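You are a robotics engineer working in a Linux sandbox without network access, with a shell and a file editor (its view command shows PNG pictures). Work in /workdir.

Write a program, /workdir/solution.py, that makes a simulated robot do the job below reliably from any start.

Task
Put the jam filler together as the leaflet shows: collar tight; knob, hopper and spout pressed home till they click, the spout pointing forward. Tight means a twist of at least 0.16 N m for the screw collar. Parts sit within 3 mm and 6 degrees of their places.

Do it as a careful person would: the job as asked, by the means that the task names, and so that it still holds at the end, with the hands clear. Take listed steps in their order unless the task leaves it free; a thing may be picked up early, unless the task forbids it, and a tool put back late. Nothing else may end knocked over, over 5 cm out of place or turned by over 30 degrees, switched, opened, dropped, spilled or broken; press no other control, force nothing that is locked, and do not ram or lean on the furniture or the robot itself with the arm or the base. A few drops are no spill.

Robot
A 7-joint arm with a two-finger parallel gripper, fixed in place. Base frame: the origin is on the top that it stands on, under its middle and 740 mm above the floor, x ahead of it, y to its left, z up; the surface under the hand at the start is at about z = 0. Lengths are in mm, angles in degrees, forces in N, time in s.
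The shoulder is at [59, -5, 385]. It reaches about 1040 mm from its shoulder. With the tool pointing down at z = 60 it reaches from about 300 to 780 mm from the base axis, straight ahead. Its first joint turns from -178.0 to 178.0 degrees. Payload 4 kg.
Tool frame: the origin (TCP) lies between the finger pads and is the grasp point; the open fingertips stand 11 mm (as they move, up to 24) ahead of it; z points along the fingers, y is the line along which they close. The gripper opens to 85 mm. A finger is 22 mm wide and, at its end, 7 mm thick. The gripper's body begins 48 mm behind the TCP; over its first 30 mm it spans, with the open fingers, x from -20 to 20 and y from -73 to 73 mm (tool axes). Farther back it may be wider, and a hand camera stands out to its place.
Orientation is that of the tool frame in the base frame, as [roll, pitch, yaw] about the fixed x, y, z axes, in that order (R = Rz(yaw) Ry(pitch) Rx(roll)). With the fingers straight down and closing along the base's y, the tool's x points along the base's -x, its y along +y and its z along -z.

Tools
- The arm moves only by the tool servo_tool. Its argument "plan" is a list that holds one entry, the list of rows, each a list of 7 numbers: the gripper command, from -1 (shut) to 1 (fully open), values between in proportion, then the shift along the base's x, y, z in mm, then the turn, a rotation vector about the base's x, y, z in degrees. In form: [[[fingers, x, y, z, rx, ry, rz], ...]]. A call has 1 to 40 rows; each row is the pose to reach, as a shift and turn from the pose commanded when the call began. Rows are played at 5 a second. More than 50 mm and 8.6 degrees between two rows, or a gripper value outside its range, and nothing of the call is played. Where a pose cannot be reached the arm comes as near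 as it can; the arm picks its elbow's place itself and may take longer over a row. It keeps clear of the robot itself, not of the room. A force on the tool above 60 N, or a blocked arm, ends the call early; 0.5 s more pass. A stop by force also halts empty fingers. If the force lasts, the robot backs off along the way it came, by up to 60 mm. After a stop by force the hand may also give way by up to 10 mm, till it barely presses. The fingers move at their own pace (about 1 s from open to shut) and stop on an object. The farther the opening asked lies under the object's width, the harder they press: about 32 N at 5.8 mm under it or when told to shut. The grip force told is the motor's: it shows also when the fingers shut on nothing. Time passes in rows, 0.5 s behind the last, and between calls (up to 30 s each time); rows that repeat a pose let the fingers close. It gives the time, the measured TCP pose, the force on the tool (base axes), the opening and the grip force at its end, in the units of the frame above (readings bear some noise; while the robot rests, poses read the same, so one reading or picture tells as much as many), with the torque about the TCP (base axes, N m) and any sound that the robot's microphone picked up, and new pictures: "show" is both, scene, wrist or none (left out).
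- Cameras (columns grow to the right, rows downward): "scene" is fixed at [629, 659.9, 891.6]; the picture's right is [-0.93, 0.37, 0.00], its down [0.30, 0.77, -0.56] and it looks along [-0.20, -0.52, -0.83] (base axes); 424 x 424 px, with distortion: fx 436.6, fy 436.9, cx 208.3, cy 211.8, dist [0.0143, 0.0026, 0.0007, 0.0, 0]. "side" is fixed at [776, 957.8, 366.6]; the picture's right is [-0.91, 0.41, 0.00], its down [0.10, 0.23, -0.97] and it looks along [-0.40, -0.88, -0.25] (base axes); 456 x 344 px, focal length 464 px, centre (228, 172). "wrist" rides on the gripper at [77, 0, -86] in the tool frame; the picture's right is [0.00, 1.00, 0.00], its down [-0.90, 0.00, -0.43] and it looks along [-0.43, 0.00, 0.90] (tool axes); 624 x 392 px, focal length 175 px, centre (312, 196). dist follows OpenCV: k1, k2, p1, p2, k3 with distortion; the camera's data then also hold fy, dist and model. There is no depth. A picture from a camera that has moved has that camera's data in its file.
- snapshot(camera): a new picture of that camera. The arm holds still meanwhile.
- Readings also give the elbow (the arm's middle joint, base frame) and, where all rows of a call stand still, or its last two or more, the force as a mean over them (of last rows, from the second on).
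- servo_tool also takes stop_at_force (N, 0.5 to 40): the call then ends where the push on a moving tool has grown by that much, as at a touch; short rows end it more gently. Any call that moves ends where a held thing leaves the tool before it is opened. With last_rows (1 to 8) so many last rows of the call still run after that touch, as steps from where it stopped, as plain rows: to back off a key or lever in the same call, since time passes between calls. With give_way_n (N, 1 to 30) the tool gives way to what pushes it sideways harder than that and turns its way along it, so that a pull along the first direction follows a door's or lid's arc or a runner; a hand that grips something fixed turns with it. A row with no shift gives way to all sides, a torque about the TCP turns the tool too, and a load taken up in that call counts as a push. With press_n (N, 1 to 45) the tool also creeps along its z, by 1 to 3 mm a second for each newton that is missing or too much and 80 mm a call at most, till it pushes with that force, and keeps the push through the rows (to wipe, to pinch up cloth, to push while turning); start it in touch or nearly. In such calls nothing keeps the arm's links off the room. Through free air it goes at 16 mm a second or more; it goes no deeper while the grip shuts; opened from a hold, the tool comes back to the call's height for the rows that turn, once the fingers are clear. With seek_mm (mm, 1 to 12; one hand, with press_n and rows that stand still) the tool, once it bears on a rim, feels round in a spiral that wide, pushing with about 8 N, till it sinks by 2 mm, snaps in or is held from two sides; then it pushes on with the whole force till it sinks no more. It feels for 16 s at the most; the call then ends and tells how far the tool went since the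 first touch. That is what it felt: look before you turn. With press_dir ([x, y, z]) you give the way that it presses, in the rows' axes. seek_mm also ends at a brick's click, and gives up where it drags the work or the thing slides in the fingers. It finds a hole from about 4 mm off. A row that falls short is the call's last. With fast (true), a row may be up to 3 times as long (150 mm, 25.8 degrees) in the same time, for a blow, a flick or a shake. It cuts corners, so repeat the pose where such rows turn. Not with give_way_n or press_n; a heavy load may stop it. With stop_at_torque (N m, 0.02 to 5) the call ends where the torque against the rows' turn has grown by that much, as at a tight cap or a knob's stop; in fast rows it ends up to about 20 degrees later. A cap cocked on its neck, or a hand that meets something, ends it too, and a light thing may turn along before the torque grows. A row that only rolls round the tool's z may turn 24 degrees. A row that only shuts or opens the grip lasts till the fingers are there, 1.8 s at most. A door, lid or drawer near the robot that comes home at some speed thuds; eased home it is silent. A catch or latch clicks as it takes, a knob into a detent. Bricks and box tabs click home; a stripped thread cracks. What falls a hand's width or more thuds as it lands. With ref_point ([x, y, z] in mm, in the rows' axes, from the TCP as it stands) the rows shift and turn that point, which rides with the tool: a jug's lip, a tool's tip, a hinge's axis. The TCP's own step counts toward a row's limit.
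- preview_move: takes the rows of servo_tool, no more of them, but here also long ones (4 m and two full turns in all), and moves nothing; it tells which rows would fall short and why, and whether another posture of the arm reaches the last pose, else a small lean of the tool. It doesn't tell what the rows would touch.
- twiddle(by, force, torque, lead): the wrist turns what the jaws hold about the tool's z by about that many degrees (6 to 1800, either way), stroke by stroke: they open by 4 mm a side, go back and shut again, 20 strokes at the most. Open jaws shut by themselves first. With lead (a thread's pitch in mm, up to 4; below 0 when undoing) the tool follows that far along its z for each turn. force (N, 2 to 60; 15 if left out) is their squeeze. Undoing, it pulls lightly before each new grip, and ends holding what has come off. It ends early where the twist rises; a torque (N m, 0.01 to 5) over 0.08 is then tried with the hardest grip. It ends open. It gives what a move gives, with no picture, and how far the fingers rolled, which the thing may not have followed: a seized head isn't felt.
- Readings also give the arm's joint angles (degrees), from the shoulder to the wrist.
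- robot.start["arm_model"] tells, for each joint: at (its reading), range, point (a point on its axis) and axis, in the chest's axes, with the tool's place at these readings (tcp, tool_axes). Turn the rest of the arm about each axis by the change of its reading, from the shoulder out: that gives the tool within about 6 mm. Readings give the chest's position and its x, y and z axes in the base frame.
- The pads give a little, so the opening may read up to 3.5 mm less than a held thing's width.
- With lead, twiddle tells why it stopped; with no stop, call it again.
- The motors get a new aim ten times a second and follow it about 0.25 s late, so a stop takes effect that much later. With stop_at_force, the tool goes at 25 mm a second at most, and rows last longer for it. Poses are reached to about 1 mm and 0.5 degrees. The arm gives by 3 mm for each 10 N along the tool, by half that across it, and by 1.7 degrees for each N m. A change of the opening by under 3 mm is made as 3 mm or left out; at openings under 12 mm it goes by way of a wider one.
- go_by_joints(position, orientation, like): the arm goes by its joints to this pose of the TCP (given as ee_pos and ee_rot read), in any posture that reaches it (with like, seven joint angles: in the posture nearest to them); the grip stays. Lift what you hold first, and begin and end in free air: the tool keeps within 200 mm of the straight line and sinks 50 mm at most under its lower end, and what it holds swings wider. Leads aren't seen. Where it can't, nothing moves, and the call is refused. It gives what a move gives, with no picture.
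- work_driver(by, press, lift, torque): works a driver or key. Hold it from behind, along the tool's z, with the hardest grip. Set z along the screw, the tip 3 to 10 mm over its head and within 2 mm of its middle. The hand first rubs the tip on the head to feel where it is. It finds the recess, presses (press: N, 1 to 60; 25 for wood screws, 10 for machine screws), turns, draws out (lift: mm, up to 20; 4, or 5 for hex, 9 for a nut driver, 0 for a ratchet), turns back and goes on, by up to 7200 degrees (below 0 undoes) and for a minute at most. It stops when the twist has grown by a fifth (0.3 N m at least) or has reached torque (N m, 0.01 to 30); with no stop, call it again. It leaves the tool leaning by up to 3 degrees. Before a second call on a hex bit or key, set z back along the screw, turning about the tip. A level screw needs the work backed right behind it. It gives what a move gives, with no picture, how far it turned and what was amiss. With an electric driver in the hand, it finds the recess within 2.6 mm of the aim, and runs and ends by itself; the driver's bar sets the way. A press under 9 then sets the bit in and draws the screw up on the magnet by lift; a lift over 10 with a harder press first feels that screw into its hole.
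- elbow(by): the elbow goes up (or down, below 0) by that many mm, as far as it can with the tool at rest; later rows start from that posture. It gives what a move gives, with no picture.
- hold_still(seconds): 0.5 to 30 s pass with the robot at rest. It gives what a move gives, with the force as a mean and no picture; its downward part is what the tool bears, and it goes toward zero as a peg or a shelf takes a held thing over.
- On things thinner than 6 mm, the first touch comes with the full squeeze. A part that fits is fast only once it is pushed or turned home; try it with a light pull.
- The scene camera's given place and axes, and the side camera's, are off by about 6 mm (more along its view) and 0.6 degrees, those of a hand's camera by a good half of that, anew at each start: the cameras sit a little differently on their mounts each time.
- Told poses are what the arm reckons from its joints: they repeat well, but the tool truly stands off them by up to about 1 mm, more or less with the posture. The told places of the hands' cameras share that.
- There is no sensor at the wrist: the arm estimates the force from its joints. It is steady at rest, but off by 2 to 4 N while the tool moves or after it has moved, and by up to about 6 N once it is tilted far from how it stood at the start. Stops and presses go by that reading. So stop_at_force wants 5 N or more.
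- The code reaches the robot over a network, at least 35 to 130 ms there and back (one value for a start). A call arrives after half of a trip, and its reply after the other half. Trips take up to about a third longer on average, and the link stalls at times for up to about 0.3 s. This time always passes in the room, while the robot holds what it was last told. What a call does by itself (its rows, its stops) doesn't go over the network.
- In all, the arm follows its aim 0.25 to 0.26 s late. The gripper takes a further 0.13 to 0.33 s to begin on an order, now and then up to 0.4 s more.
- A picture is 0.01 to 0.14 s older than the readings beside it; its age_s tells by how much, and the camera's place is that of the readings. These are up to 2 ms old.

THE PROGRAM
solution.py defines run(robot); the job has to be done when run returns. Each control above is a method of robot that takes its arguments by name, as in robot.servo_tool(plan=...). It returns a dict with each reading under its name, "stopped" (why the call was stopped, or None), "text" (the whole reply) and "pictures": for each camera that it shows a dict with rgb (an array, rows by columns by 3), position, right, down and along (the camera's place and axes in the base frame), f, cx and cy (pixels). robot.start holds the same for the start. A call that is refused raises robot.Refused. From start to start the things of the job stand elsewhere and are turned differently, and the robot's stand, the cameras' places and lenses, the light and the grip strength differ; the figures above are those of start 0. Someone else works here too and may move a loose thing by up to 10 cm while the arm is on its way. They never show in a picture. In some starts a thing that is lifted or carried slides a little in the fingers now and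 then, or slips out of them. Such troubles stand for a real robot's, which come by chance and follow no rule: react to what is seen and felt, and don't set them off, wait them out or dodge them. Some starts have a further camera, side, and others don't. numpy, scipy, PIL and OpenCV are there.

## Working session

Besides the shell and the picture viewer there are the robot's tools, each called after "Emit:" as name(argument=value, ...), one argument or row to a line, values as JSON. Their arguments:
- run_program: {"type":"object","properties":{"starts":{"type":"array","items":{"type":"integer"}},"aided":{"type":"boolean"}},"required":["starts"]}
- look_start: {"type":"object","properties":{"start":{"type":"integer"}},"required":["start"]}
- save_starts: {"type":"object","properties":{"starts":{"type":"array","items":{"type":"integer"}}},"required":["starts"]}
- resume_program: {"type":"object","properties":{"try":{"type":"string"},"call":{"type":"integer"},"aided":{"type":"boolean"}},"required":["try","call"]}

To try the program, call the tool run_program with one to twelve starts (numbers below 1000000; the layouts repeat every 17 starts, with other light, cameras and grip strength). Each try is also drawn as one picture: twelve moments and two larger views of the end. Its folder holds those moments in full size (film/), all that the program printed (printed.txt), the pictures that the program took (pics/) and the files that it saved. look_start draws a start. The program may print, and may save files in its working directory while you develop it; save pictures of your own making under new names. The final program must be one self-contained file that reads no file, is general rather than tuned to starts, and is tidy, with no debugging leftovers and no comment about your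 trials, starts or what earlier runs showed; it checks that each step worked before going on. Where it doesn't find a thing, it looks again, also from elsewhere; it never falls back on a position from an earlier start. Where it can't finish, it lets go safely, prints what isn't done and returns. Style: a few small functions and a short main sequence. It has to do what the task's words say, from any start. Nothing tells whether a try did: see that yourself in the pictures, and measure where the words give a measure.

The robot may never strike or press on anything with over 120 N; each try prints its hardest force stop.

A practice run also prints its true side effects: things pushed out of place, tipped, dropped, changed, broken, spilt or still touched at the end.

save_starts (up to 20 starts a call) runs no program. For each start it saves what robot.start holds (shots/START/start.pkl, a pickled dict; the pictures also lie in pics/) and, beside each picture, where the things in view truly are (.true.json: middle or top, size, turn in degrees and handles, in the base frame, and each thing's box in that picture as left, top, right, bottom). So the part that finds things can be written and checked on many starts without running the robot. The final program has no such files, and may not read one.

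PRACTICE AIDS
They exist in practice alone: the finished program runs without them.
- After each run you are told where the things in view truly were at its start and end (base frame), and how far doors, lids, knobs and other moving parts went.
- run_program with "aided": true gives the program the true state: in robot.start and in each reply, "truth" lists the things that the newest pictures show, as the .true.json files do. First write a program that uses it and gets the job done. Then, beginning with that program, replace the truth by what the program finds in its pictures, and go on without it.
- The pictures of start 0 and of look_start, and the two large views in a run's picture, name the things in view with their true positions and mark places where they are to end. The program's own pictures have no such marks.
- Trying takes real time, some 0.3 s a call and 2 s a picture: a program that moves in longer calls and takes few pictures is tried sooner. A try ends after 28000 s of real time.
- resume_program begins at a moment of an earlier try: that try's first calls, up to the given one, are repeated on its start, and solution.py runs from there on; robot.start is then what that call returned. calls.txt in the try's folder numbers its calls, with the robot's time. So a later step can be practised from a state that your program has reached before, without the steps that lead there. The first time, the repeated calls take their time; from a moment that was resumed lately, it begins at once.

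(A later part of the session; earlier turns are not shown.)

```bash
cd /workdir && cat build.sh && wc -l src/* solution.py && ls runs | tail -20
```

```text
# usage: sh build.sh final | sh build.sh dev [RESUME tuple] [UNTIL]
cd /workdir
if [ "$1" = final ]; then cat src/*.py | grep -v '^ *note(' > solution.py
else (cat src/*.py; cat dev/hook.py; echo "RESUME=${2:-None}"; echo "UNTIL=${3:-None}"; echo "DEV_TRIES=${4:-2}"; echo "OFFSET=${5:-0}"; echo "DROP=${6:-()}") > solution.py; fi
python -c "import ast;ast.parse(open('solution.py').read())" && wc -l solution.py
   279 src/a_geometry.py
   114 src/b_vision.py
   212 src/c_find.py
    80 src/d_scene.py
   175 src/e_arm.py
   113 src/f_plan.py
   626 src/g_job.py
  1679 solution.py
  3278 total
027_start21
027_start22
028_start13
028_start18
028_start20
028_start24
028_start26
028_start29
029_start19
029_start23
029_start25
029_start28
030_start17
030_start20
030_start27
030_start31
030_start32
030_start33
030_start39
030_start46
```

```bash
cd /workdir && cat src/a_geometry.py src/b_vision.py
```

```text
"""Puts the jam filler together: spring, plunger, collar, knob, spout, ball, hopper, lid.

Lengths are in mm, angles in degrees, forces in N. A pose is a 4 x 4 matrix.
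"""
from collections import namedtuple
from contextlib import suppress
from copy import copy
from functools import cache, cached_property
from itertools import islice, pairwise, product
from operator import itemgetter

import cv2
import numpy as np
from scipy.optimize import least_squares
from scipy.spatial import cKDTree
from scipy.spatial.distance import cdist
from scipy.spatial.transform import Rotation

X, Y, Z = np.eye(3)
SHOULDER = np.array([60.0, 0, 385])
UPPER_ARM, FOREARM, HAND = 421, 314, 310
REACH = 726  # from the shoulder to the wrist
CAMERA = np.array([77.0, 0, -86])  # in the tool frame


# ---------------------------------------------------------------- geometry

def unit(v):
    return v / np.maximum(np.linalg.norm(v, axis=-1, keepdims=True), 1e-9)


def wrap(angle):
    return (angle + 180) % 360 - 180


def bearing(v):
    return np.degrees(np.arctan2(v[1], v[0]))


def angle_between(a, b):
    return np.degrees(np.arccos(np.clip(unit(a) @ unit(b), -1, 1)))


def turn(rotation_vector):
    return Rotation.from_rotvec(rotation_vector, degrees=True).as_matrix()


def rotation_vector(matrix):
    return Rotation.from_matrix(matrix).as_rotvec(degrees=True)


def pose(position=(0, 0, 0), axes=np.eye(3)):
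    matrix = np.eye(4)
    matrix[:3, :3], matrix[:3, 3] = axes, position
    return matrix


def moved(frame, shift):
    return pose(frame[:3, 3] + shift, frame[:3, :3])


def to_world(frame, points):
    return np.asarray(points, float) @ frame[:3, :3].T + frame[:3, 3]


def to_local(frame, points):
    return (points - frame[:3, 3]) @ frame[:3, :3]


def spaced(a, b, step):
    """Points about step apart between a and b."""
    count = max(2, int(np.linalg.norm(b - a) / step))
    return a + np.outer((np.arange(count) + 0.5) / count, b - a)


def circle(radius, z, x=0.0, corners=None):
    """The sides of a level polygon, as pairs of points."""
    count = corners or int(np.clip(radius * 1.5, 12, 40))
    angles = np.linspace(0, 2 * np.pi, count + 1)
    radius = radius if corners else radius / np.cos(np.pi / count)
    points = np.c_[x + radius * np.sin(angles), radius * np.cos(angles), np.full(count + 1, z)]
    return list(zip(points, points[1:]))


def rectangle(x, y, z):
    points = np.array([[x, y, z], [-x, y, z], [-x, -y, z], [x, -y, z], [x, y, z]], float)
    return list(zip(points, points[1:]))


def post(z0, z1, r0, r1=None, x=0.0):
    return np.array([x, 0.0, z0]), np.array([x, 0.0, z1]), r0, r1 or r0


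def ring(axis, count):
    """Directions all round an axis."""
    return turn(np.outer(np.arange(count) * 360 / count, axis)) @ unit(np.cross(axis, [0.6, 0.5, 0.1]))


def tube(a, b, r0, r1):
    """Points all over a cone's side."""
    spokes = ring(unit(b - a), int(max(r0, r1) / 2) + 6)
    return np.concatenate([a + (b - a) * t + spokes * (r0 + (r1 - r0) * t)
                           for t in np.linspace(0, 1, int(np.linalg.norm(b - a) / 12) + 2)])


def slab(x, y, z0, z1):
    """Points along a block's level edges."""
    return np.concatenate([np.linspace(a, b, 12) for z in (z0, z1) for a, b in rectangle(x, y, z)])


def all_directions(count):
    z, angle = np.linspace(-1, 1, count + 2)[1:-1], np.arange(count) * 2.39996
    return np.c_[np.sqrt(1 - z * z) * np.cos(angle), np.sqrt(1 - z * z) * np.sin(angle), z]


DIRECTIONS = all_directions(300)


class Shape:
    """A rigid thing of cones (end, end, radius, radius) and blocks (half x, half y, z, z).

    Its sharp edges show in pictures. Cores are cones with no outline of their own, bores are hollow cones,
    spots are where its colour shows, and its heart is the point that it is looked at by.
    """

    def __init__(self, colour, heart, cones=(), blocks=(), edges=(), cores=(), bores=(), spots=(), round=False):
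        self.colour, self.heart, self.round = colour, np.array(heart, float), round
        self.cones, self.blocks, self.cores, self.bores = list(cones), list(blocks), list(cores), list(bores)
        runs = [spaced(a, b, 5) if np.linalg.norm(b - a) > 10 else [(a + b) / 2] for a, b in edges]
        self.points = np.concatenate(runs + [np.zeros((0, 3))])
        self.tangents = np.array([unit(b - a) for (a, b), run in zip(edges, runs) for _ in run]).reshape(-1, 3)
        self.spots = np.array(spots, float) if len(spots) else np.array([p for a, b, _, _ in self.cones + self.cores for p in spaced(a, b, 6)])
        self.pieces = [tube(*cone) for cone in self.cones + self.cores] + [slab(*block) for block in self.blocks]
        self.skin = np.concatenate(self.pieces)
        self.size = np.linalg.norm(self.skin - self.heart, axis=1).max()

    def distance(self, points):
        """Signed distance of points, in the thing's own frame, from its surface."""
        parts = []
        for a, b, r0, r1 in self.bores + self.cones + self.cores:
            length = np.linalg.norm(b - a)
            along = (points - a) @ (b - a) / length
            across = np.sqrt(np.maximum(((points - a) ** 2).sum(-1) - along ** 2, 0))
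            parts.append([across - r0 - (r1 - r0) * np.clip(along / length, 0, 1), abs(along - length / 2) - length / 2])
        for x, y, z0, z1 in self.blocks:
            parts.append([abs(points[..., 0]) - x, abs(points[..., 1]) - y, abs(points[..., 2] - (z0 + z1) / 2) - (z1 - z0) / 2])
        each = [np.linalg.norm(np.maximum(p, 0), axis=0) + np.minimum(np.max(p, 0), 0) for p in parts]
        return np.max([np.min(each[len(self.bores):], 0)] + [-hollow for hollow in each[:len(self.bores)]], 0)

    def clearance(self, frame, points, most):
        """How near to the thing, at a frame, each point comes on its way down from above, up to most."""
        skin, room = to_world(frame, self.skin), np.full(len(points), float(most))
        near = ((points[:, :2] > skin.min(0)[:2] - most).all(1) & (points < skin.max(0) + most).all(1)).nonzero()[0]
        for level in {0, *(round(to_world(frame, cone[0])[2]) for cone in self.cones)}:
            passing = np.maximum(points[near], [-np.inf, -np.inf, level])
            room[near] = np.minimum(room[near], self.distance(to_local(frame, passing)))
        return room

    def outline(self, eye):
        """Points and tangents of the edges and silhouettes that face an eye."""
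        points, tangents = [self.points], [self.tangents]
        for a, b, r0, r1 in self.cones:
            axis = unit(b - a)
            toward = eye - a - axis * ((eye - a) @ axis)
            slant = min(r0 / np.linalg.norm(toward), 1)
            for side in (-1, 1):
                out = unit(toward) * slant + side * np.cross(axis, unit(toward)) * np.sqrt(1 - slant ** 2)
                seen = max(np.linalg.norm(np.cross(axis, unit(eye - a))), 0.1)
                points.append(spaced(a + r0 * out, b + r1 * out, 3 / seen))
                tangents.append(np.tile(unit(b - a + (r1 - r0) * out), (len(points[-1]), 1)))
        points, tangents = np.concatenate(points), np.concatenate(tangents)
        clear = ~self.hides(points, eye)
        return points[clear], tangents[clear]

    def hides(self, points, eye):
        steps = np.arange(1.5, 130, 2.5 if self.bores else 5)[:, None, None]
        return (self.distance(points + steps * unit(eye - points)) < -0.4).any(0)

    @cached_property
    def sketches(self):
        """The outline from each of DIRECTIONS, thinned to 48 points and their tangents."""
        outlines = [np.array(self.outline(self.heart + 350 * direction)) for direction in DIRECTIONS]
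        return np.array([o[:, np.linspace(0, o.shape[1] - 1, 48).round().astype(int)] for o in outlines], np.float32)


class Ball(Shape):
    def outline(self, eye):
        spokes = ring(unit(eye - self.heart), 24)
        return self.heart + self.heart[2] * spokes, np.cross(unit(eye - self.heart), spokes)


def lathe(colour, *posts, rings, cores=(), bores=(), spots=()):
    """A turned part, from posts (z, z, radius[, radius]) and the rings (radius, z) that show on it."""
    cones, cores, bores = ([post(*size) for size in sizes] for sizes in (posts, cores, bores))
    return Shape(colour, (0, 0, posts[-1][1] / 2), cones, cores=cores, bores=bores, spots=spots, round=True,
                 edges=[side for size in rings for side in circle(*size)])


def spout_shape():
    bend = np.array([[0, 0, 33], [0, 0, 44], [0, -2.9, 51.1], [0, -10, 54], [0, -35, 54], [0, -64.5, 54]], float)
    radii = [4, 4, 4, 4, 4, 2.3]
    low, high = circle(11.4, 17.3, corners=6), circle(11.4, 33, corners=6)
    return Shape("steel", (0, 0, 25), [post(0, 17, 7)] + list(zip(bend, bend[1:], radii, radii[1:])), cores=[post(17, 33, 10.3)],
                 edges=circle(6.5, 0.6) + low + high + [(a[0], b[0]) for a, b in zip(low, high)])


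def base_shape():
    mouths = [(23, 60, -56), (17, 60, -56), (18.5, 105, 24), (14.5, 105, 24), (12, 60, 72), (7.7, 60, 72)]
    return Shape("red", (0, 0, 10), [post(44, 60, 23, x=-56), post(44, 105, 18.5, x=24), post(44, 60, 12, x=72)],
                 [(100, 60, 0, 10), (90, 26.5, 10, 44)],
                 rectangle(100, 60, 0) + rectangle(100, 60, 9) + rectangle(90, 26.5, 44)
                 + [side for mouth in mouths for side in circle(*mouth)],
                 bores=[post(26, 99, 17, x=-56), post(45, 150, 14.3, x=24), post(44, 99, 7.5, x=72)],
                 spots=[(x, y, 10) for x in range(-90, 91, 30) for y in (-50, 50)])


def holder_shape():
    mouths = [(22.5, 24, 75), (17, 24, 75), (9, 14, -20), (12.5, 25, -84.5), (7, 25, -84.5)]
    return Shape("blue", (0, 0, 10), [post(10, 24, 22.5, x=75), post(10, 25, 12.5, x=-84.5)], [(115, 32, 0, 10)],
                 rectangle(115, 32, 10) + rectangle(115, 32, 0) + [side for mouth in mouths for side in circle(*mouth)],
                 cores=[post(10, 14, 14.5, x=-20)], spots=[(x, y, 10) for x in range(-100, 101, 40) for y in (-22, 22)])


SHAPES = {
    "base": base_shape(),
    "holder": holder_shape(),
    "spring": lathe("steel", (0, 36, 11.3), rings=[(11, 0.5), (11, 35.5)]),
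    "plunger": lathe("grey", (0, 15, 12.9), (15, 84, 5), rings=[(12.2, 0.5), (12.7, 15), (4.2, 83.5)]),
    "collar": lathe("black", (0, 17, 24.3), rings=[(24, 1.2), (19, 0), (23.4, 17), (5.8, 17)], bores=[(-20, 14, 19)],
                    spots=13 * ring(Z, 8) + 11 * Z),
    "knob": lathe("red", (0, 15, 10), (15, 25, 18.7), rings=[(5, 0), (10, 0), (18.7, 15), (18.3, 25)], cores=[(25, 28, 17, 6)]),
    "spout": spout_shape(),
    "ball": Ball("yellow", (0, 0, 9), [post(0, 9, 5, 9), post(9, 18, 9, 5)], round=True),
    "hopper": lathe("grey", (0, 16, 15.7), (16, 25, 20.7), (25, 52, 21, 44.3), (52, 100, 44.3), bores=[(52, 250, 41)],
                    rings=[(15.2, 0), (20.7, 16), (44.3, 52), (44.3, 100), (41, 100)], spots=32 * ring(Z, 10) + 65 * Z),
    "lid": lathe("red", (0, 7, 39), (7, 11, 46), (11, 27, 8), (27, 34, 12), rings=[(45.5, 7), (45.5, 11), (12, 34)]),
}

# The robot's pedestal, column and pole.
STAND = [(Shape("black", (0, 0, 50), blocks=[(115, 182, 0, 100)]), pose((15, 52, 0))),
         (Shape("grey", (0, 0, 260), [post(100, 430, 55)]), pose((60, 0, 0))),
         (Shape("black", (0, 0, 500), [post(100, 900, 35)]), pose((-50, 180, 0)))]


# ---------------------------------------------------------------- the hand

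def fingertip(gap):
    """How far the fingertips stand ahead of the TCP at an opening."""
    return np.sqrt(57 ** 2 - (gap / 2 - 5.9) ** 2) - 32.7


def bar(start, end, thickness, half_width):
    """Points along a link that runs from start to end in the tool's y-z plane."""
    a, b = np.array([0, *start], float), np.array([0, *end], float)
    across = np.cross(X, unit(b - a)) * thickness / 2
    line = np.linspace(a, b, int(np.linalg.norm(b - a) / 9) + 2)
    return np.concatenate([line + s * across + x * half_width * X for s in (-1, 1) for x in (-1, 0, 1)])


def finger_links(gap):
    """The convex pieces of both fingers, in the tool frame."""
    y, z = gap / 2, fingertip(gap)
    pieces = [bar((y + 3.5, z), (y + 3.5, z - 37.5), 7, 11),
              bar((y + 10, z - 7), (y + 10, z - 40), 7, 8),
              bar((y + 3, z - 46), (y + 30, z - 46), 13, 13.5),
              bar((y + 7, z - 46), (13, -84), 12, 19.5),
              bar((y + 25, z - 46), (56 + gap / 8, -84), 13, 13.5)]
    return pieces + [piece * [1, -1, 1] for piece in pieces]


def hand_body():
    """Points on the palm, the wrist and the cameras, in the tool frame."""
    rings = [side[0] for z in range(-80, -340, -28) for side in circle(42 if z > -200 else 50, z, corners=10)]
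    boxes = [bar((-30, -63), (30, -63), 30, 20), bar((-18, -95), (18, -95), 36, 21) + 83 * X,
             bar((-18, -100), (18, -100), 40, 9) - 44 * X, bar((-48, -148), (48, -148), 36, 28) + 68 * X]
    return np.concatenate([rings] + boxes)


HAND_BODY = hand_body()


# ---------------------------------------------------------------- pictures

class View:
    """A picture with its camera's place. fix corrects that place (shift, turn, in the camera's axes)."""

    def __init__(self, picture, tool=None, gap=None, fix=np.zeros(6)):
        self.picture, self.rgb, self.tool, self.gap = picture, picture["rgb"], tool, gap
        self.focal = np.array([picture["f"], picture.get("fy", picture["f"])])
        self.middle = np.array([picture["cx"], picture["cy"]]) - 0.5
        self.fields = {}
        self.correct(fix)

    def correct(self, fix):
        axes = np.c_[self.picture["right"], self.picture["down"], self.picture["along"]]
        self.eye, self.axes = self.picture["position"] + axes @ fix[:3], axes @ turn(fix[3:])
        self.free = np.ones(self.rgb.shape[:2], np.float32)
        if self.tool is not None:
            hand = finger_links(self.gap) + [bar((-38, -68), (38, -68), 40, 24)]
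            self.free = self.without([to_world(self.tool, piece) for piece in hand], 2 if fix.any() else 8).free

    def without(self, pieces, margin=2):
        """The same view with convex pieces blotted out."""
        blot, view = np.zeros(self.free.shape, np.uint8), copy(self)
        for piece in pieces:
            ahead = piece[(piece - self.eye) @ self.axes[:, 2] > 10]
            if len(ahead):
                cv2.fillConvexPoly(blot, cv2.convexHull(self.project(ahead).round().astype(np.int32)), 1)
        view.free = self.free * (1 - cv2.dilate(blot, np.ones((2 * margin + 1,) * 2, np.uint8)))
        view.fields = {}
        return view

    def project(self, points):
        local = (points - self.eye) @ self.axes
        return self.middle + self.focal * local[..., :2] / np.maximum(local[..., 2:], 1)

    def rays(self, pixels):
        return unit(np.c_[(pixels - self.middle) / self.focal, np.ones(len(pixels))] @ self.axes.T)

    def sample(self, image, points):
        """An image's values where a 2D array of points shows; 0 outside of the picture."""
        return cv2.remap(image, self.project(points).astype(np.float32), None, cv2.INTER_LINEAR)

    def edges(self, blur):
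        """Edge strength times (cos, sin) of twice the edge normal's angle."""
        if blur not in self.fields:
            image = cv2.GaussianBlur(np.sqrt(self.rgb.astype(np.float32)), (0, 0), 0.6)
            dx, dy = cv2.Scharr(image, -1, 1, 0) / 32, cv2.Scharr(image, -1, 0, 1) / 32
            field = np.dstack([(dx * dx - dy * dy).mean(2), 2 * (dx * dy).mean(2)])
            strength = np.sqrt(np.linalg.norm(field, axis=2, keepdims=True)) + 1e-6
            field = field / strength / (strength + 0.5) * self.free[..., None]
            self.fields[blur] = cv2.GaussianBlur(field, (0, 0), blur) if blur else field
        return self.fields[blur]

    def paint(self, colour):
        """Where the picture has that colour."""
        if colour not in self.fields:
            image = cv2.GaussianBlur(self.rgb.astype(np.float32), (0, 0), 0.7) + 4
            pale = image[(image.min(2) > 0.7 * image.max(2)) & (image.mean(2) > np.percentile(image.mean(2), 60))]
            r, g, b = cv2.split(image / np.median(pale, 0) if len(pale) else image / 160)
            most, least = np.maximum.reduce([r, g, b]), np.minimum.reduce([r, g, b])
            masks = {"red": (r > 1.6 * g) & (g < 1.35 * b), "yellow": (g > 1.6 * b) & (g > 0.7 * r) & (r > 0.3),
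                     "brown": (r > 1.7 * b) & (g > 1.25 * b) & (g < 0.8 * r) & (g < 0.8),
                     "blue": b > 1.6 * r, "black": (most < 0.62) & (most < 1.6 * least), "grey": most < 1.6 * least,
                     "pale": (least > 0.6) & (most < 1.25 * least)}
            backdrop = cv2.medianBlur(self.rgb, 2 * int(2700 / max(self.eye[2], 150)) + 1)
            detail = abs(np.sqrt(self.rgb, dtype=np.float32) - np.sqrt(backdrop, dtype=np.float32)).mean(2)
            masks["steel"] = np.clip(cv2.GaussianBlur(detail * masks["grey"], (0, 0), 1) - 0.2, 0, 0.8)
            self.fields.update({name: (mask * self.free).astype(np.float32) for name, mask in masks.items()})
        return self.fields[colour]


def feature_matches(views):
    """For pairs of views, the pixels in which both show the same spot."""
    sift, found, pairs = cv2.SIFT_create(contrastThreshold=0.012), [], []
    for view in views:
        keys, words = sift.detectAndCompute(cv2.cvtColor(view.rgb, cv2.COLOR_RGB2GRAY), view.free.astype(np.uint8))
        found.append((np.array([key.pt for key in keys]) - 0.25, words))
    for i, j in zip(*np.triu_indices(len(views), 1)):
        best = [(m.queryIdx, m.trainIdx) for m, n in cv2.BFMatcher().knnMatch(found[i][1], found[j][1], k=2)
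                if m.distance < 0.75 * n.distance]
        if best and np.linalg.norm(views[i].eye - views[j].eye) > 40:
            first, second = np.array(best).T
            pairs.append((views[i], views[j], found[i][0][first], found[j][0][second]))
    return pairs


def triangulate(pairs, fix=np.zeros(6)):
    """Where the matched rays meet, by how many pixels they miss, and the sine between them."""
    rows = []
    for one, other, pixels, other_pixels in pairs:
        (p, a), (q, b) = [(v.eye + v.axes @ fix[:3], v.rays(uv) @ v.axes @ turn(fix[3:]).T @ v.axes.T)
                          for v, uv in ((one, pixels), (other, other_pixels))]
        normal, line = np.cross(a, b), unit(q - p)
        miss = one.focal[0] * (normal @ line) / np.sqrt((np.cross(a, line) ** 2 + np.cross(b, line) ** 2).sum(1))
        depth = (np.cross(q - p, b) * normal).sum(1) / np.maximum((normal ** 2).sum(1), 1e-9)
        rows.append(np.c_[p + a * depth[:, None], np.where(depth > 80, miss, 99), np.linalg.norm(normal, axis=1)])
    rows = np.concatenate(rows)
    return rows[:, :3], rows[:, 3], rows[:, 4]


def calibrate(pairs):
    """The correction of the hand camera's place that makes matched rays meet, the top's spots at z = 0."""
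    def misses(fix, good, on_top):
        points, miss, sine = triangulate(pairs, fix)
        return np.r_[miss[good], (points[:, 2] * sine)[on_top] * 0.3, fix / [4, 4, 4, 0.4, 0.4, 0.4] * 0.3]

    fix, levels = np.zeros(6), np.arange(-15, 15.1, 0.5)
    for limit, band in ((5, 8), (1.5, 4), (1, 2.5)):
        points, miss, sine = triangulate(pairs, fix)
        on_top = (abs(miss) < limit) & (sine > 0.15) & (abs(points[:, 2] - levels[:, None]) < band)
        fix = least_squares(misses, fix, loss="cauchy", f_scale=0.4, args=(abs(miss) < limit, on_top[on_top.sum(1).argmax()])).x
    return fix
```

```bash
cd /workdir && cat src/c_find.py src/d_scene.py
```

```text
# ---------------------------------------------------------------- finding parts

def batch(frames, points):
    """Points, one set for all frames or one for each, in the world."""
    return points @ frames[:, :3, :3].transpose(0, 2, 1) + frames[:, None, :3, 3]


def edge_match(view, points, tangents, blur):
    """How well each row of outline points lies on the picture's edges, and how much of it is in sight."""
    pixels = view.project(points)
    du, dv = np.moveaxis(unit(view.project(points + tangents) - pixels), -1, 0)
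    pixels = pixels.astype(np.float32)
    field, free = (cv2.remap(image, pixels, None, cv2.INTER_LINEAR) for image in (view.edges(blur), view.free))
    return (field[..., 0] * (dv * dv - du * du) - field[..., 1] * 2 * du * dv).mean(1), free.mean(1)


def paint_match(shape, frames, views):
    spots = batch(frames, shape.spots)
    painted = sum(view.sample(view.paint(shape.colour), spots).mean(1) for view in views)
    return painted / (sum(view.sample(view.free, spots).mean(1) for view in views) + 0.1)


def rough_match(shape, frames, views, blur):
    """The evidence for a shape at each of many frames."""
    matches = []
    for view in views:
        eyes = ((view.eye - frames[:, None, :3, 3]) @ frames[:, :3, :3])[:, 0] - shape.heart
        sketch = shape.sketches[(eyes @ DIRECTIONS.T).argmax(1)]
        matches.append(edge_match(view, batch(frames, sketch[:, 0]), sketch[:, 1] @ frames[:, :3, :3].transpose(0, 2, 1), blur))
    match, sight = np.sum(matches, 0)
    return match / (sight + 0.15 * len(views)) * paint_match(shape, frames, views)


def nudged(shape, frames, steps):
    """Frames, or one frame, after a step each: a shift, and a turn about the shape's heart."""
    result = np.tile(np.eye(4), (len(steps), 1, 1))
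    result[:, :3, :3] = turn(steps[:, 3:]) @ frames[..., :3, :3]
    result[:, :3, 3] = frames[..., :3, 3] + steps[:, :3] + (frames[..., :3, :3] - result[:, :3, :3]) @ shape.heart
    return result


def outline_in(view, shape, frame, covers):
    """The shape's outline as a view sees it, without what the covers (shape, frame) hide."""
    points, tangents = shape.outline(to_local(frame, view.eye))
    for cover, cover_frame in covers:
        seen = ~cover.hides(to_local(cover_frame, to_world(frame, points)), to_local(cover_frame, view.eye))
        points, tangents = points[seen], tangents[seen]
    return points, tangents


def in_sight(shape, frame, view, covers):
    """About what share of a shape's edges a view can show."""
    points = to_world(frame, outline_in(view, shape, frame, covers)[0])
    return view.sample(view.free, points[None]).sum() / len(shape.points) if len(points) else 0


def fit(shape, frame, views, freedom, covers=(), stiffness=0):
    """The best frame nearby and its evidence. Each row of freedom is a likely step (shift, turn)."""
    random, spread, gone = np.random.default_rng(0), np.eye(len(freedom)), 0
    for blur in (2, 2, 1, 1, 1, 0.6, 0.6, 0.6, 0.6, 0.6, 0.6):
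        draws = random.multivariate_normal(np.zeros(len(freedom)), spread, 30 * len(freedom))
        draws = np.r_[draws[:1] * 0, draws, -draws]
        frames, matches = nudged(shape, frame, draws @ freedom), [np.zeros((2, len(draws)))]
        for view in views:
            points, tangents = outline_in(view, shape, frame, covers)
            if len(points) > 8:
                matches.append(edge_match(view, batch(frames, points), tangents @ frames[:, :3, :3].transpose(0, 2, 1), blur))
        match, sight = np.sum(matches, 0)
        score = match / (sight[0] + 0.15 * len(views))
        best = draws[np.argsort(stiffness * ((gone + draws) ** 2).sum(1) - score)[:len(draws) // 8]]
        frame, gone = nudged(shape, frame, best.mean(0, keepdims=True) @ freedom)[0], gone + best.mean(0)
        spread = best.T @ best / len(best) + 0.1 * spread
    return frame, score[0] - stiffness * gone @ gone


def refit(shape, frame, views, usual, unusual, covers=()):
    """Fits a thing that is expected at a frame. The unusual steps are taken only where they match clearly better."""
    near, far = fit(shape, frame, views, usual, covers, 0.02), fit(shape, frame, views, unusual, covers, 0.003)
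    return far if far[1] > 1.2 * near[1] + 0.02 else near


def steps_of(shifts, turns=()):
    return np.array([[*shift, 0, 0, 0] for shift in shifts] + [[0, 0, 0, *swing] for swing in turns], float)


def freedom_of(shape, frame, resting):
    """The steps open to a part that rests on a level top, or that lies anyhow."""
    swing = np.degrees(3 / shape.size)
    steps = np.diag([3, 3, 3, swing, swing, swing])
    if resting:
        return steps[[0, 1] if shape.round and abs(frame[2, 2]) > 0.99 else [0, 1, 5]]
    return np.r_[steps[:3], np.c_[np.zeros((3, 3)), swing * frame[:3, :3].T][:2 if shape.round else 3]]


def rests(name, fallen):
    """For each way in which a part may rest, its frames at all headings, with its heart above the origin."""
    shape, ways = SHAPES[name], []
    for tilt, roll in USUAL_RESTS.get(name, [(0, 0)]) + FALLEN_RESTS.get(name, []) * fallen:
        axes = turn(tilt * Y) @ turn(roll * Z)
        lowest = ((shape.pieces[-1] if name == "spout" else shape.skin) @ axes[2]).min()
        yaws = [0] if shape.round and tilt % 180 == 0 else np.arange(0, 360, 12 if shape.size < 100 else 6)
        ways.append(np.array([pose(-(a @ shape.heart) * [1, 1, 0] - lowest * Z, a) for a in turn(np.outer(yaws, Z)) @ axes]))
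    return ways


# Tilt and roll of a part as it lies: the spout on either side or with its nozzle over the table's edge.
USUAL_RESTS = {"spout": [(90, 7), (90, 173), (90, 60), (90, 120)]}
FALLEN_RESTS = {"spring": [(90, 0)], "plunger": [(96, 0)], "collar": [(180, 0), (90, 0)], "knob": [(180, 0), (90, 0), (60, 0)],
                "hopper": [(180, 0), (90, 0), (61, 0)], "lid": [(180, 0), (130, 0)]}


def likely_places(shape, views, centre, reach):
    """Places near centre, first those where the pictures show the shape's colour or, for a grey one, edges."""
    steps = np.arange(-reach, reach + 1, np.clip(shape.size / 8, 3, 6))
    grid = np.stack(np.meshgrid(steps, steps, [0]), -1)[:, :, 0] + centre * [1, 1, 0]
    raised = grid + (shape.heart[2] if shape.round else 10) * Z
    clues = [np.linalg.norm(view.edges(0), axis=2) if shape.colour == "grey" else view.paint(shape.colour) for view in views]
    clue = sum(view.sample(image, raised) for view, image in zip(views, clues))
    clue = clue / (sum(view.sample(view.free, raised) for view in views) + 0.15 * len(views))
    clue = cv2.GaussianBlur(clue, (0, 0), max(2, shape.size / 16))
    places = grid.reshape(-1, 3)[np.argsort(-clue.ravel())]
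    return places[np.linalg.norm((places - centre)[:, :2], axis=1) < reach + 6]


def candidates(shape, attitudes, places, views):
    """The frames at which a shape's colour shows best, from all of its attitudes at the likeliest places."""
    frames = np.tile(attitudes[:, None], (1, min(len(places), 20000, 100000 // len(attitudes)), 1, 1))
    frames[..., :3, 3] += places[:frames.shape[1]]
    paint = np.minimum([paint_match(shape, some, views) for some in frames], 0.8)
    return frames.transpose(1, 0, 2, 3).reshape(-1, 4, 4)[np.argsort(-paint.T.ravel(), kind="stable")[:15000]]


def grounded(shape, frames, scene):
    """The frames, raised or lowered till a slender shape touches what it lies on. A pipe that hangs down doesn't count."""
    ends, radii = zip(*[end for a, b, r0, r1 in shape.cones + shape.cores for end in ((a, r0), (b, r1))])
    ends = batch(frames, np.array(ends))
    heights = ends[..., 2] - radii - scene.level(ends.reshape(-1, 3)).reshape(len(frames), -1)
    hanging = (ends[..., 2].min(1, keepdims=True) < -15) & (np.array(radii) < 5)
    frames[:, 2, 3] -= np.where(hanging, np.inf, heights).min(1)
    return frames


def best_few(frames, scores, keep):
    """The frames with the best scores, but not all from one place."""
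    order = np.argsort(-scores)[:6 * keep]
    crowd = np.tril(cdist(frames[order, :2, 3], frames[order, :2, 3]) < 80, -1).sum(1)
    return frames[order[np.argsort(-scores[order] / (1 + 2 * crowd / keep))[:keep]]]


def shortlist(shape, frames, views, scene, level):
    """Narrows many frames down to a few unlike ones, letting each wander, level or leaning, to where it matches better."""
    random, swing = np.random.default_rng(0), np.degrees(4 / shape.size)
    spread = np.array([2.5, 2.5, 0, 0, 0, swing] if level else [2.5, 2.5, 0, 1.5 * swing, 1.5 * swing, swing])
    scores = rough_match(shape, frames, views, 2)
    for keep, blur, reach in ((300, 2, 1), (150, 1.5, 1), (100, 1, 0.7), (70, 1, 0.7), (50, 1, 0.5), (40, 0.6, 0.4))[3 * level:]:
        frames = best_few(frames, scores, keep)
        steps = random.normal(size=(len(frames), (1000 if level else 3000) // keep, 6)) * spread * reach
        steps[:, 0] = 0
        frames = nudged(shape, np.repeat(frames, steps.shape[1], 0), steps.reshape(-1, 6))
        frames = frames if level else grounded(shape, frames, scene)
        scores = rough_match(shape, frames, views, blur).reshape(steps.shape[:2])
        frames, scores = frames[np.arange(len(scores)) * steps.shape[1] + scores.argmax(1)], scores.max(1)
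    marks, chosen = batch(frames, np.array([end for cone in shape.cones for end in cone[:2]] or shape.spots)), []
    for index in np.argsort(-scores):
        if all(np.linalg.norm(marks[index] - marks[other], axis=1).max() > 7 for other in chosen):
            chosen.append(index)
    return best_few(frames[chosen], scores[chosen], 3 if level else 4)


def over_the_edge(shape, frame, views):
    """How far the pictures agree that there is no top where a thing reaches under its level."""
    skin = to_world(frame, shape.skin)
    around = skin[skin[:, 2] < -6, None] + 14 * ring(Z, 6)
    if not len(around):
        return 1
    pale, sight = (sum(view.sample(image(view), around).mean() for view in views) for image in (lambda v: v.paint("pale"), lambda v: v.free))
    return min(1, 1.5 * (1 - pale / (sight + 0.1)))


def stands_out(shape, frame, views):
    """How much of the glinting detail round a steel part is the part's own; about 1 where nearly all of it is."""
    if shape.colour != "steel":
        return 1
    pieces, detail = [to_world(frame, piece) for piece in shape.pieces], np.full(2, 1e-6)
    for view in views:
        scale = view.focal[0] / np.linalg.norm(view.eye - frame[:3, 3])
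        detail += [(view.paint("steel") * (1 - view.without(pieces, int(margin * scale + 1.5)).free)).sum() for margin in (2, 22)]
    return np.clip((detail[0] / detail[1] - 0.35) / 0.4, 0.1, 1.2)


def likeness(shape, frame, views, scene):
    """How well all but the edges fits a part at a frame. The parts are laid out near the base."""
    away = np.linalg.norm((frame - scene.frames.get("base", frame))[:2, 3])
    return (paint_match(shape, frame[None], views)[0] * over_the_edge(shape, frame, views) * stands_out(shape, frame, views)
            * np.interp(away, (350, 430), (1, 0.5 if shape.colour in ("steel", "grey") else 1)))


def search(name, views, scene, centre, reach, fallen=False):
    """The frame in which a part most likely rests within reach of centre, and the evidence for it."""
    shape, views, found = SHAPES[name], scene.unexplained(views, name), []
    places = likely_places(shape, views, centre, reach)
    places += np.outer(scene.level(places), Z) * (not shape.blocks)
    for way, attitudes in enumerate(rests(name, fallen)):
        level, trust = name != "spout", 1 if way < len(USUAL_RESTS.get(name, [0])) else 0.85
        for start in shortlist(shape, candidates(shape, attitudes, places, views), views, scene, level):
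            frame, evidence = fit(shape, start, views, freedom_of(shape, start, level) / 2)
            if not level and abs((settled := grounded(shape, np.array([frame]), scene)[0]) - frame).max() < 3:
                frame = settled
            found.append((frame, trust * evidence * likeness(shape, frame, views, scene)))
    return max(found, key=itemgetter(1))


# ---------------------------------------------------------------- the scene

def find_leaflet(points):
    """The leaning sheet on which most of the points above the top lie and the wall behind it, as shapes with frames."""
    points, best = points[(points[:, 2] > 20) & (points[:, 2] < 280)], []
    for yaw in range(0, 360, 2):
        axes = turn(yaw * Z) @ turn(63 * X)
        offsets = points @ axes[:, 2]
        near = abs(offsets[:, None] - offsets) < 5
        if len(points) and near.sum(1).max() > len(best):
            best, frame = points[near[near.sum(1).argmax()]], pose(axes=axes)
    if len(best) < 12:
        return []
    across, _, offset = to_local(frame, best).T
    foot = np.array([across.mean(), -offset.mean() * frame[2, 2] / frame[2, 1], offset.mean()])
    middle, upright = to_world(frame, foot + 149 * Y), frame[:3, :3] @ turn(-63 * X)
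    return [(Shape("grey", (0, 0, 0), blocks=[(500, 152, -250, 2)]), moved(frame, middle)),
            (Shape("grey", (0, 0, 0), blocks=[(900, 200, 0, 900)]), pose(middle * [1, 1, 0] + upright @ (310 * Y), upright))]


def find_clutter(views, centre):
    """Points in the space that the brown things of the neighbouring job may take up. Tall ones may overhang their foot."""
    steps, heights = np.arange(-650, 651, 9), np.arange(8, 121, 14)
    grid = np.stack(np.meshgrid(steps, steps, heights), -1).reshape(len(steps), -1, 3) + centre * [1, 1, 0]
    brown = sum(view.sample(cv2.morphologyEx(view.paint("brown"), cv2.MORPH_CLOSE, np.ones((9, 9))), grid) for view in views)
    sight = sum(view.sample(view.free, grid) for view in views)
    through = sum(view.sample(cv2.erode(view.paint("pale"), np.ones((7, 7))), grid) for view in views)
    taken = np.logical_and.accumulate(((brown > 0.55 * sight) & (sight > 1.5) & (through < 0.5)).reshape(len(steps), len(steps), -1), 2)
    tall = cv2.dilate(taken[..., 4].astype(np.uint8), cv2.getStructuringElement(cv2.MORPH_ELLIPSE, (5, 5))) > 0
    return grid[(taken | tall[..., None]).reshape(sight.shape)]


class Scene:
    """What is known to stand on the top: the job's things by name, and others to keep clear of."""

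    def __init__(self):
        self.frames, self.fitted, self.views = {}, set(), []
        self.others, self.clutter = STAND, cKDTree(np.zeros((1, 3)))

    def changed(self, frames):
        """The scene as it would be with the job's things at other frames."""
        scene = copy(self)
        scene.frames = frames
        return scene

    def things(self, but=()):
        return [(SHAPES[name], frame) for name, frame in self.frames.items() if name not in but] + self.others

    def clearance(self, points, but=(), most=40):
        """How far each point, and its way down from above, is from the nearest thing, up to most."""
        flat = points.reshape(-1, 3)
        room = np.minimum(self.clutter.query(flat, distance_upper_bound=most + 6)[0] - 6, most)
        for shape, frame in self.things(but):
            room = np.minimum(room, shape.clearance(frame, flat, most))
        return room.reshape(points.shape[:-1])

    def level(self, places):
        """The height of the top, or of the plate that lies on it, at each place."""
        height = np.zeros(len(places))
        for name in {"base", "holder"} & set(self.frames):
            local = abs(to_local(self.frames[name], places))
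            for x, y, _, top in SHAPES[name].blocks:
                height[(local[:, 0] < x) & (local[:, 1] < y)] = top
        return height

    def bare(self, places):
        """Whether the top showed bare at each of a 2D array of places."""
        return np.max([view.sample(view.paint("pale"), places * [1, 1, 0]) for view in self.views], 0) > 0.5

    def unexplained(self, views, name):
        """The views without what is known to be something other than the named part."""
        pieces = [to_world(frame, piece) for shape, frame in self.things([name, "holder"])
                  for piece in shape.pieces if piece[:, 2].max() > 10.5 or not shape.blocks or shape.colour == "grey"]
        views = [view.without(pieces, 1) for view in views]
        for view in views:
            view.free *= 1 - cv2.dilate(cv2.morphologyEx(view.paint("brown"), cv2.MORPH_OPEN, np.ones((2, 2))), np.ones((9, 9)))
            view.fields = {}
        return views
```

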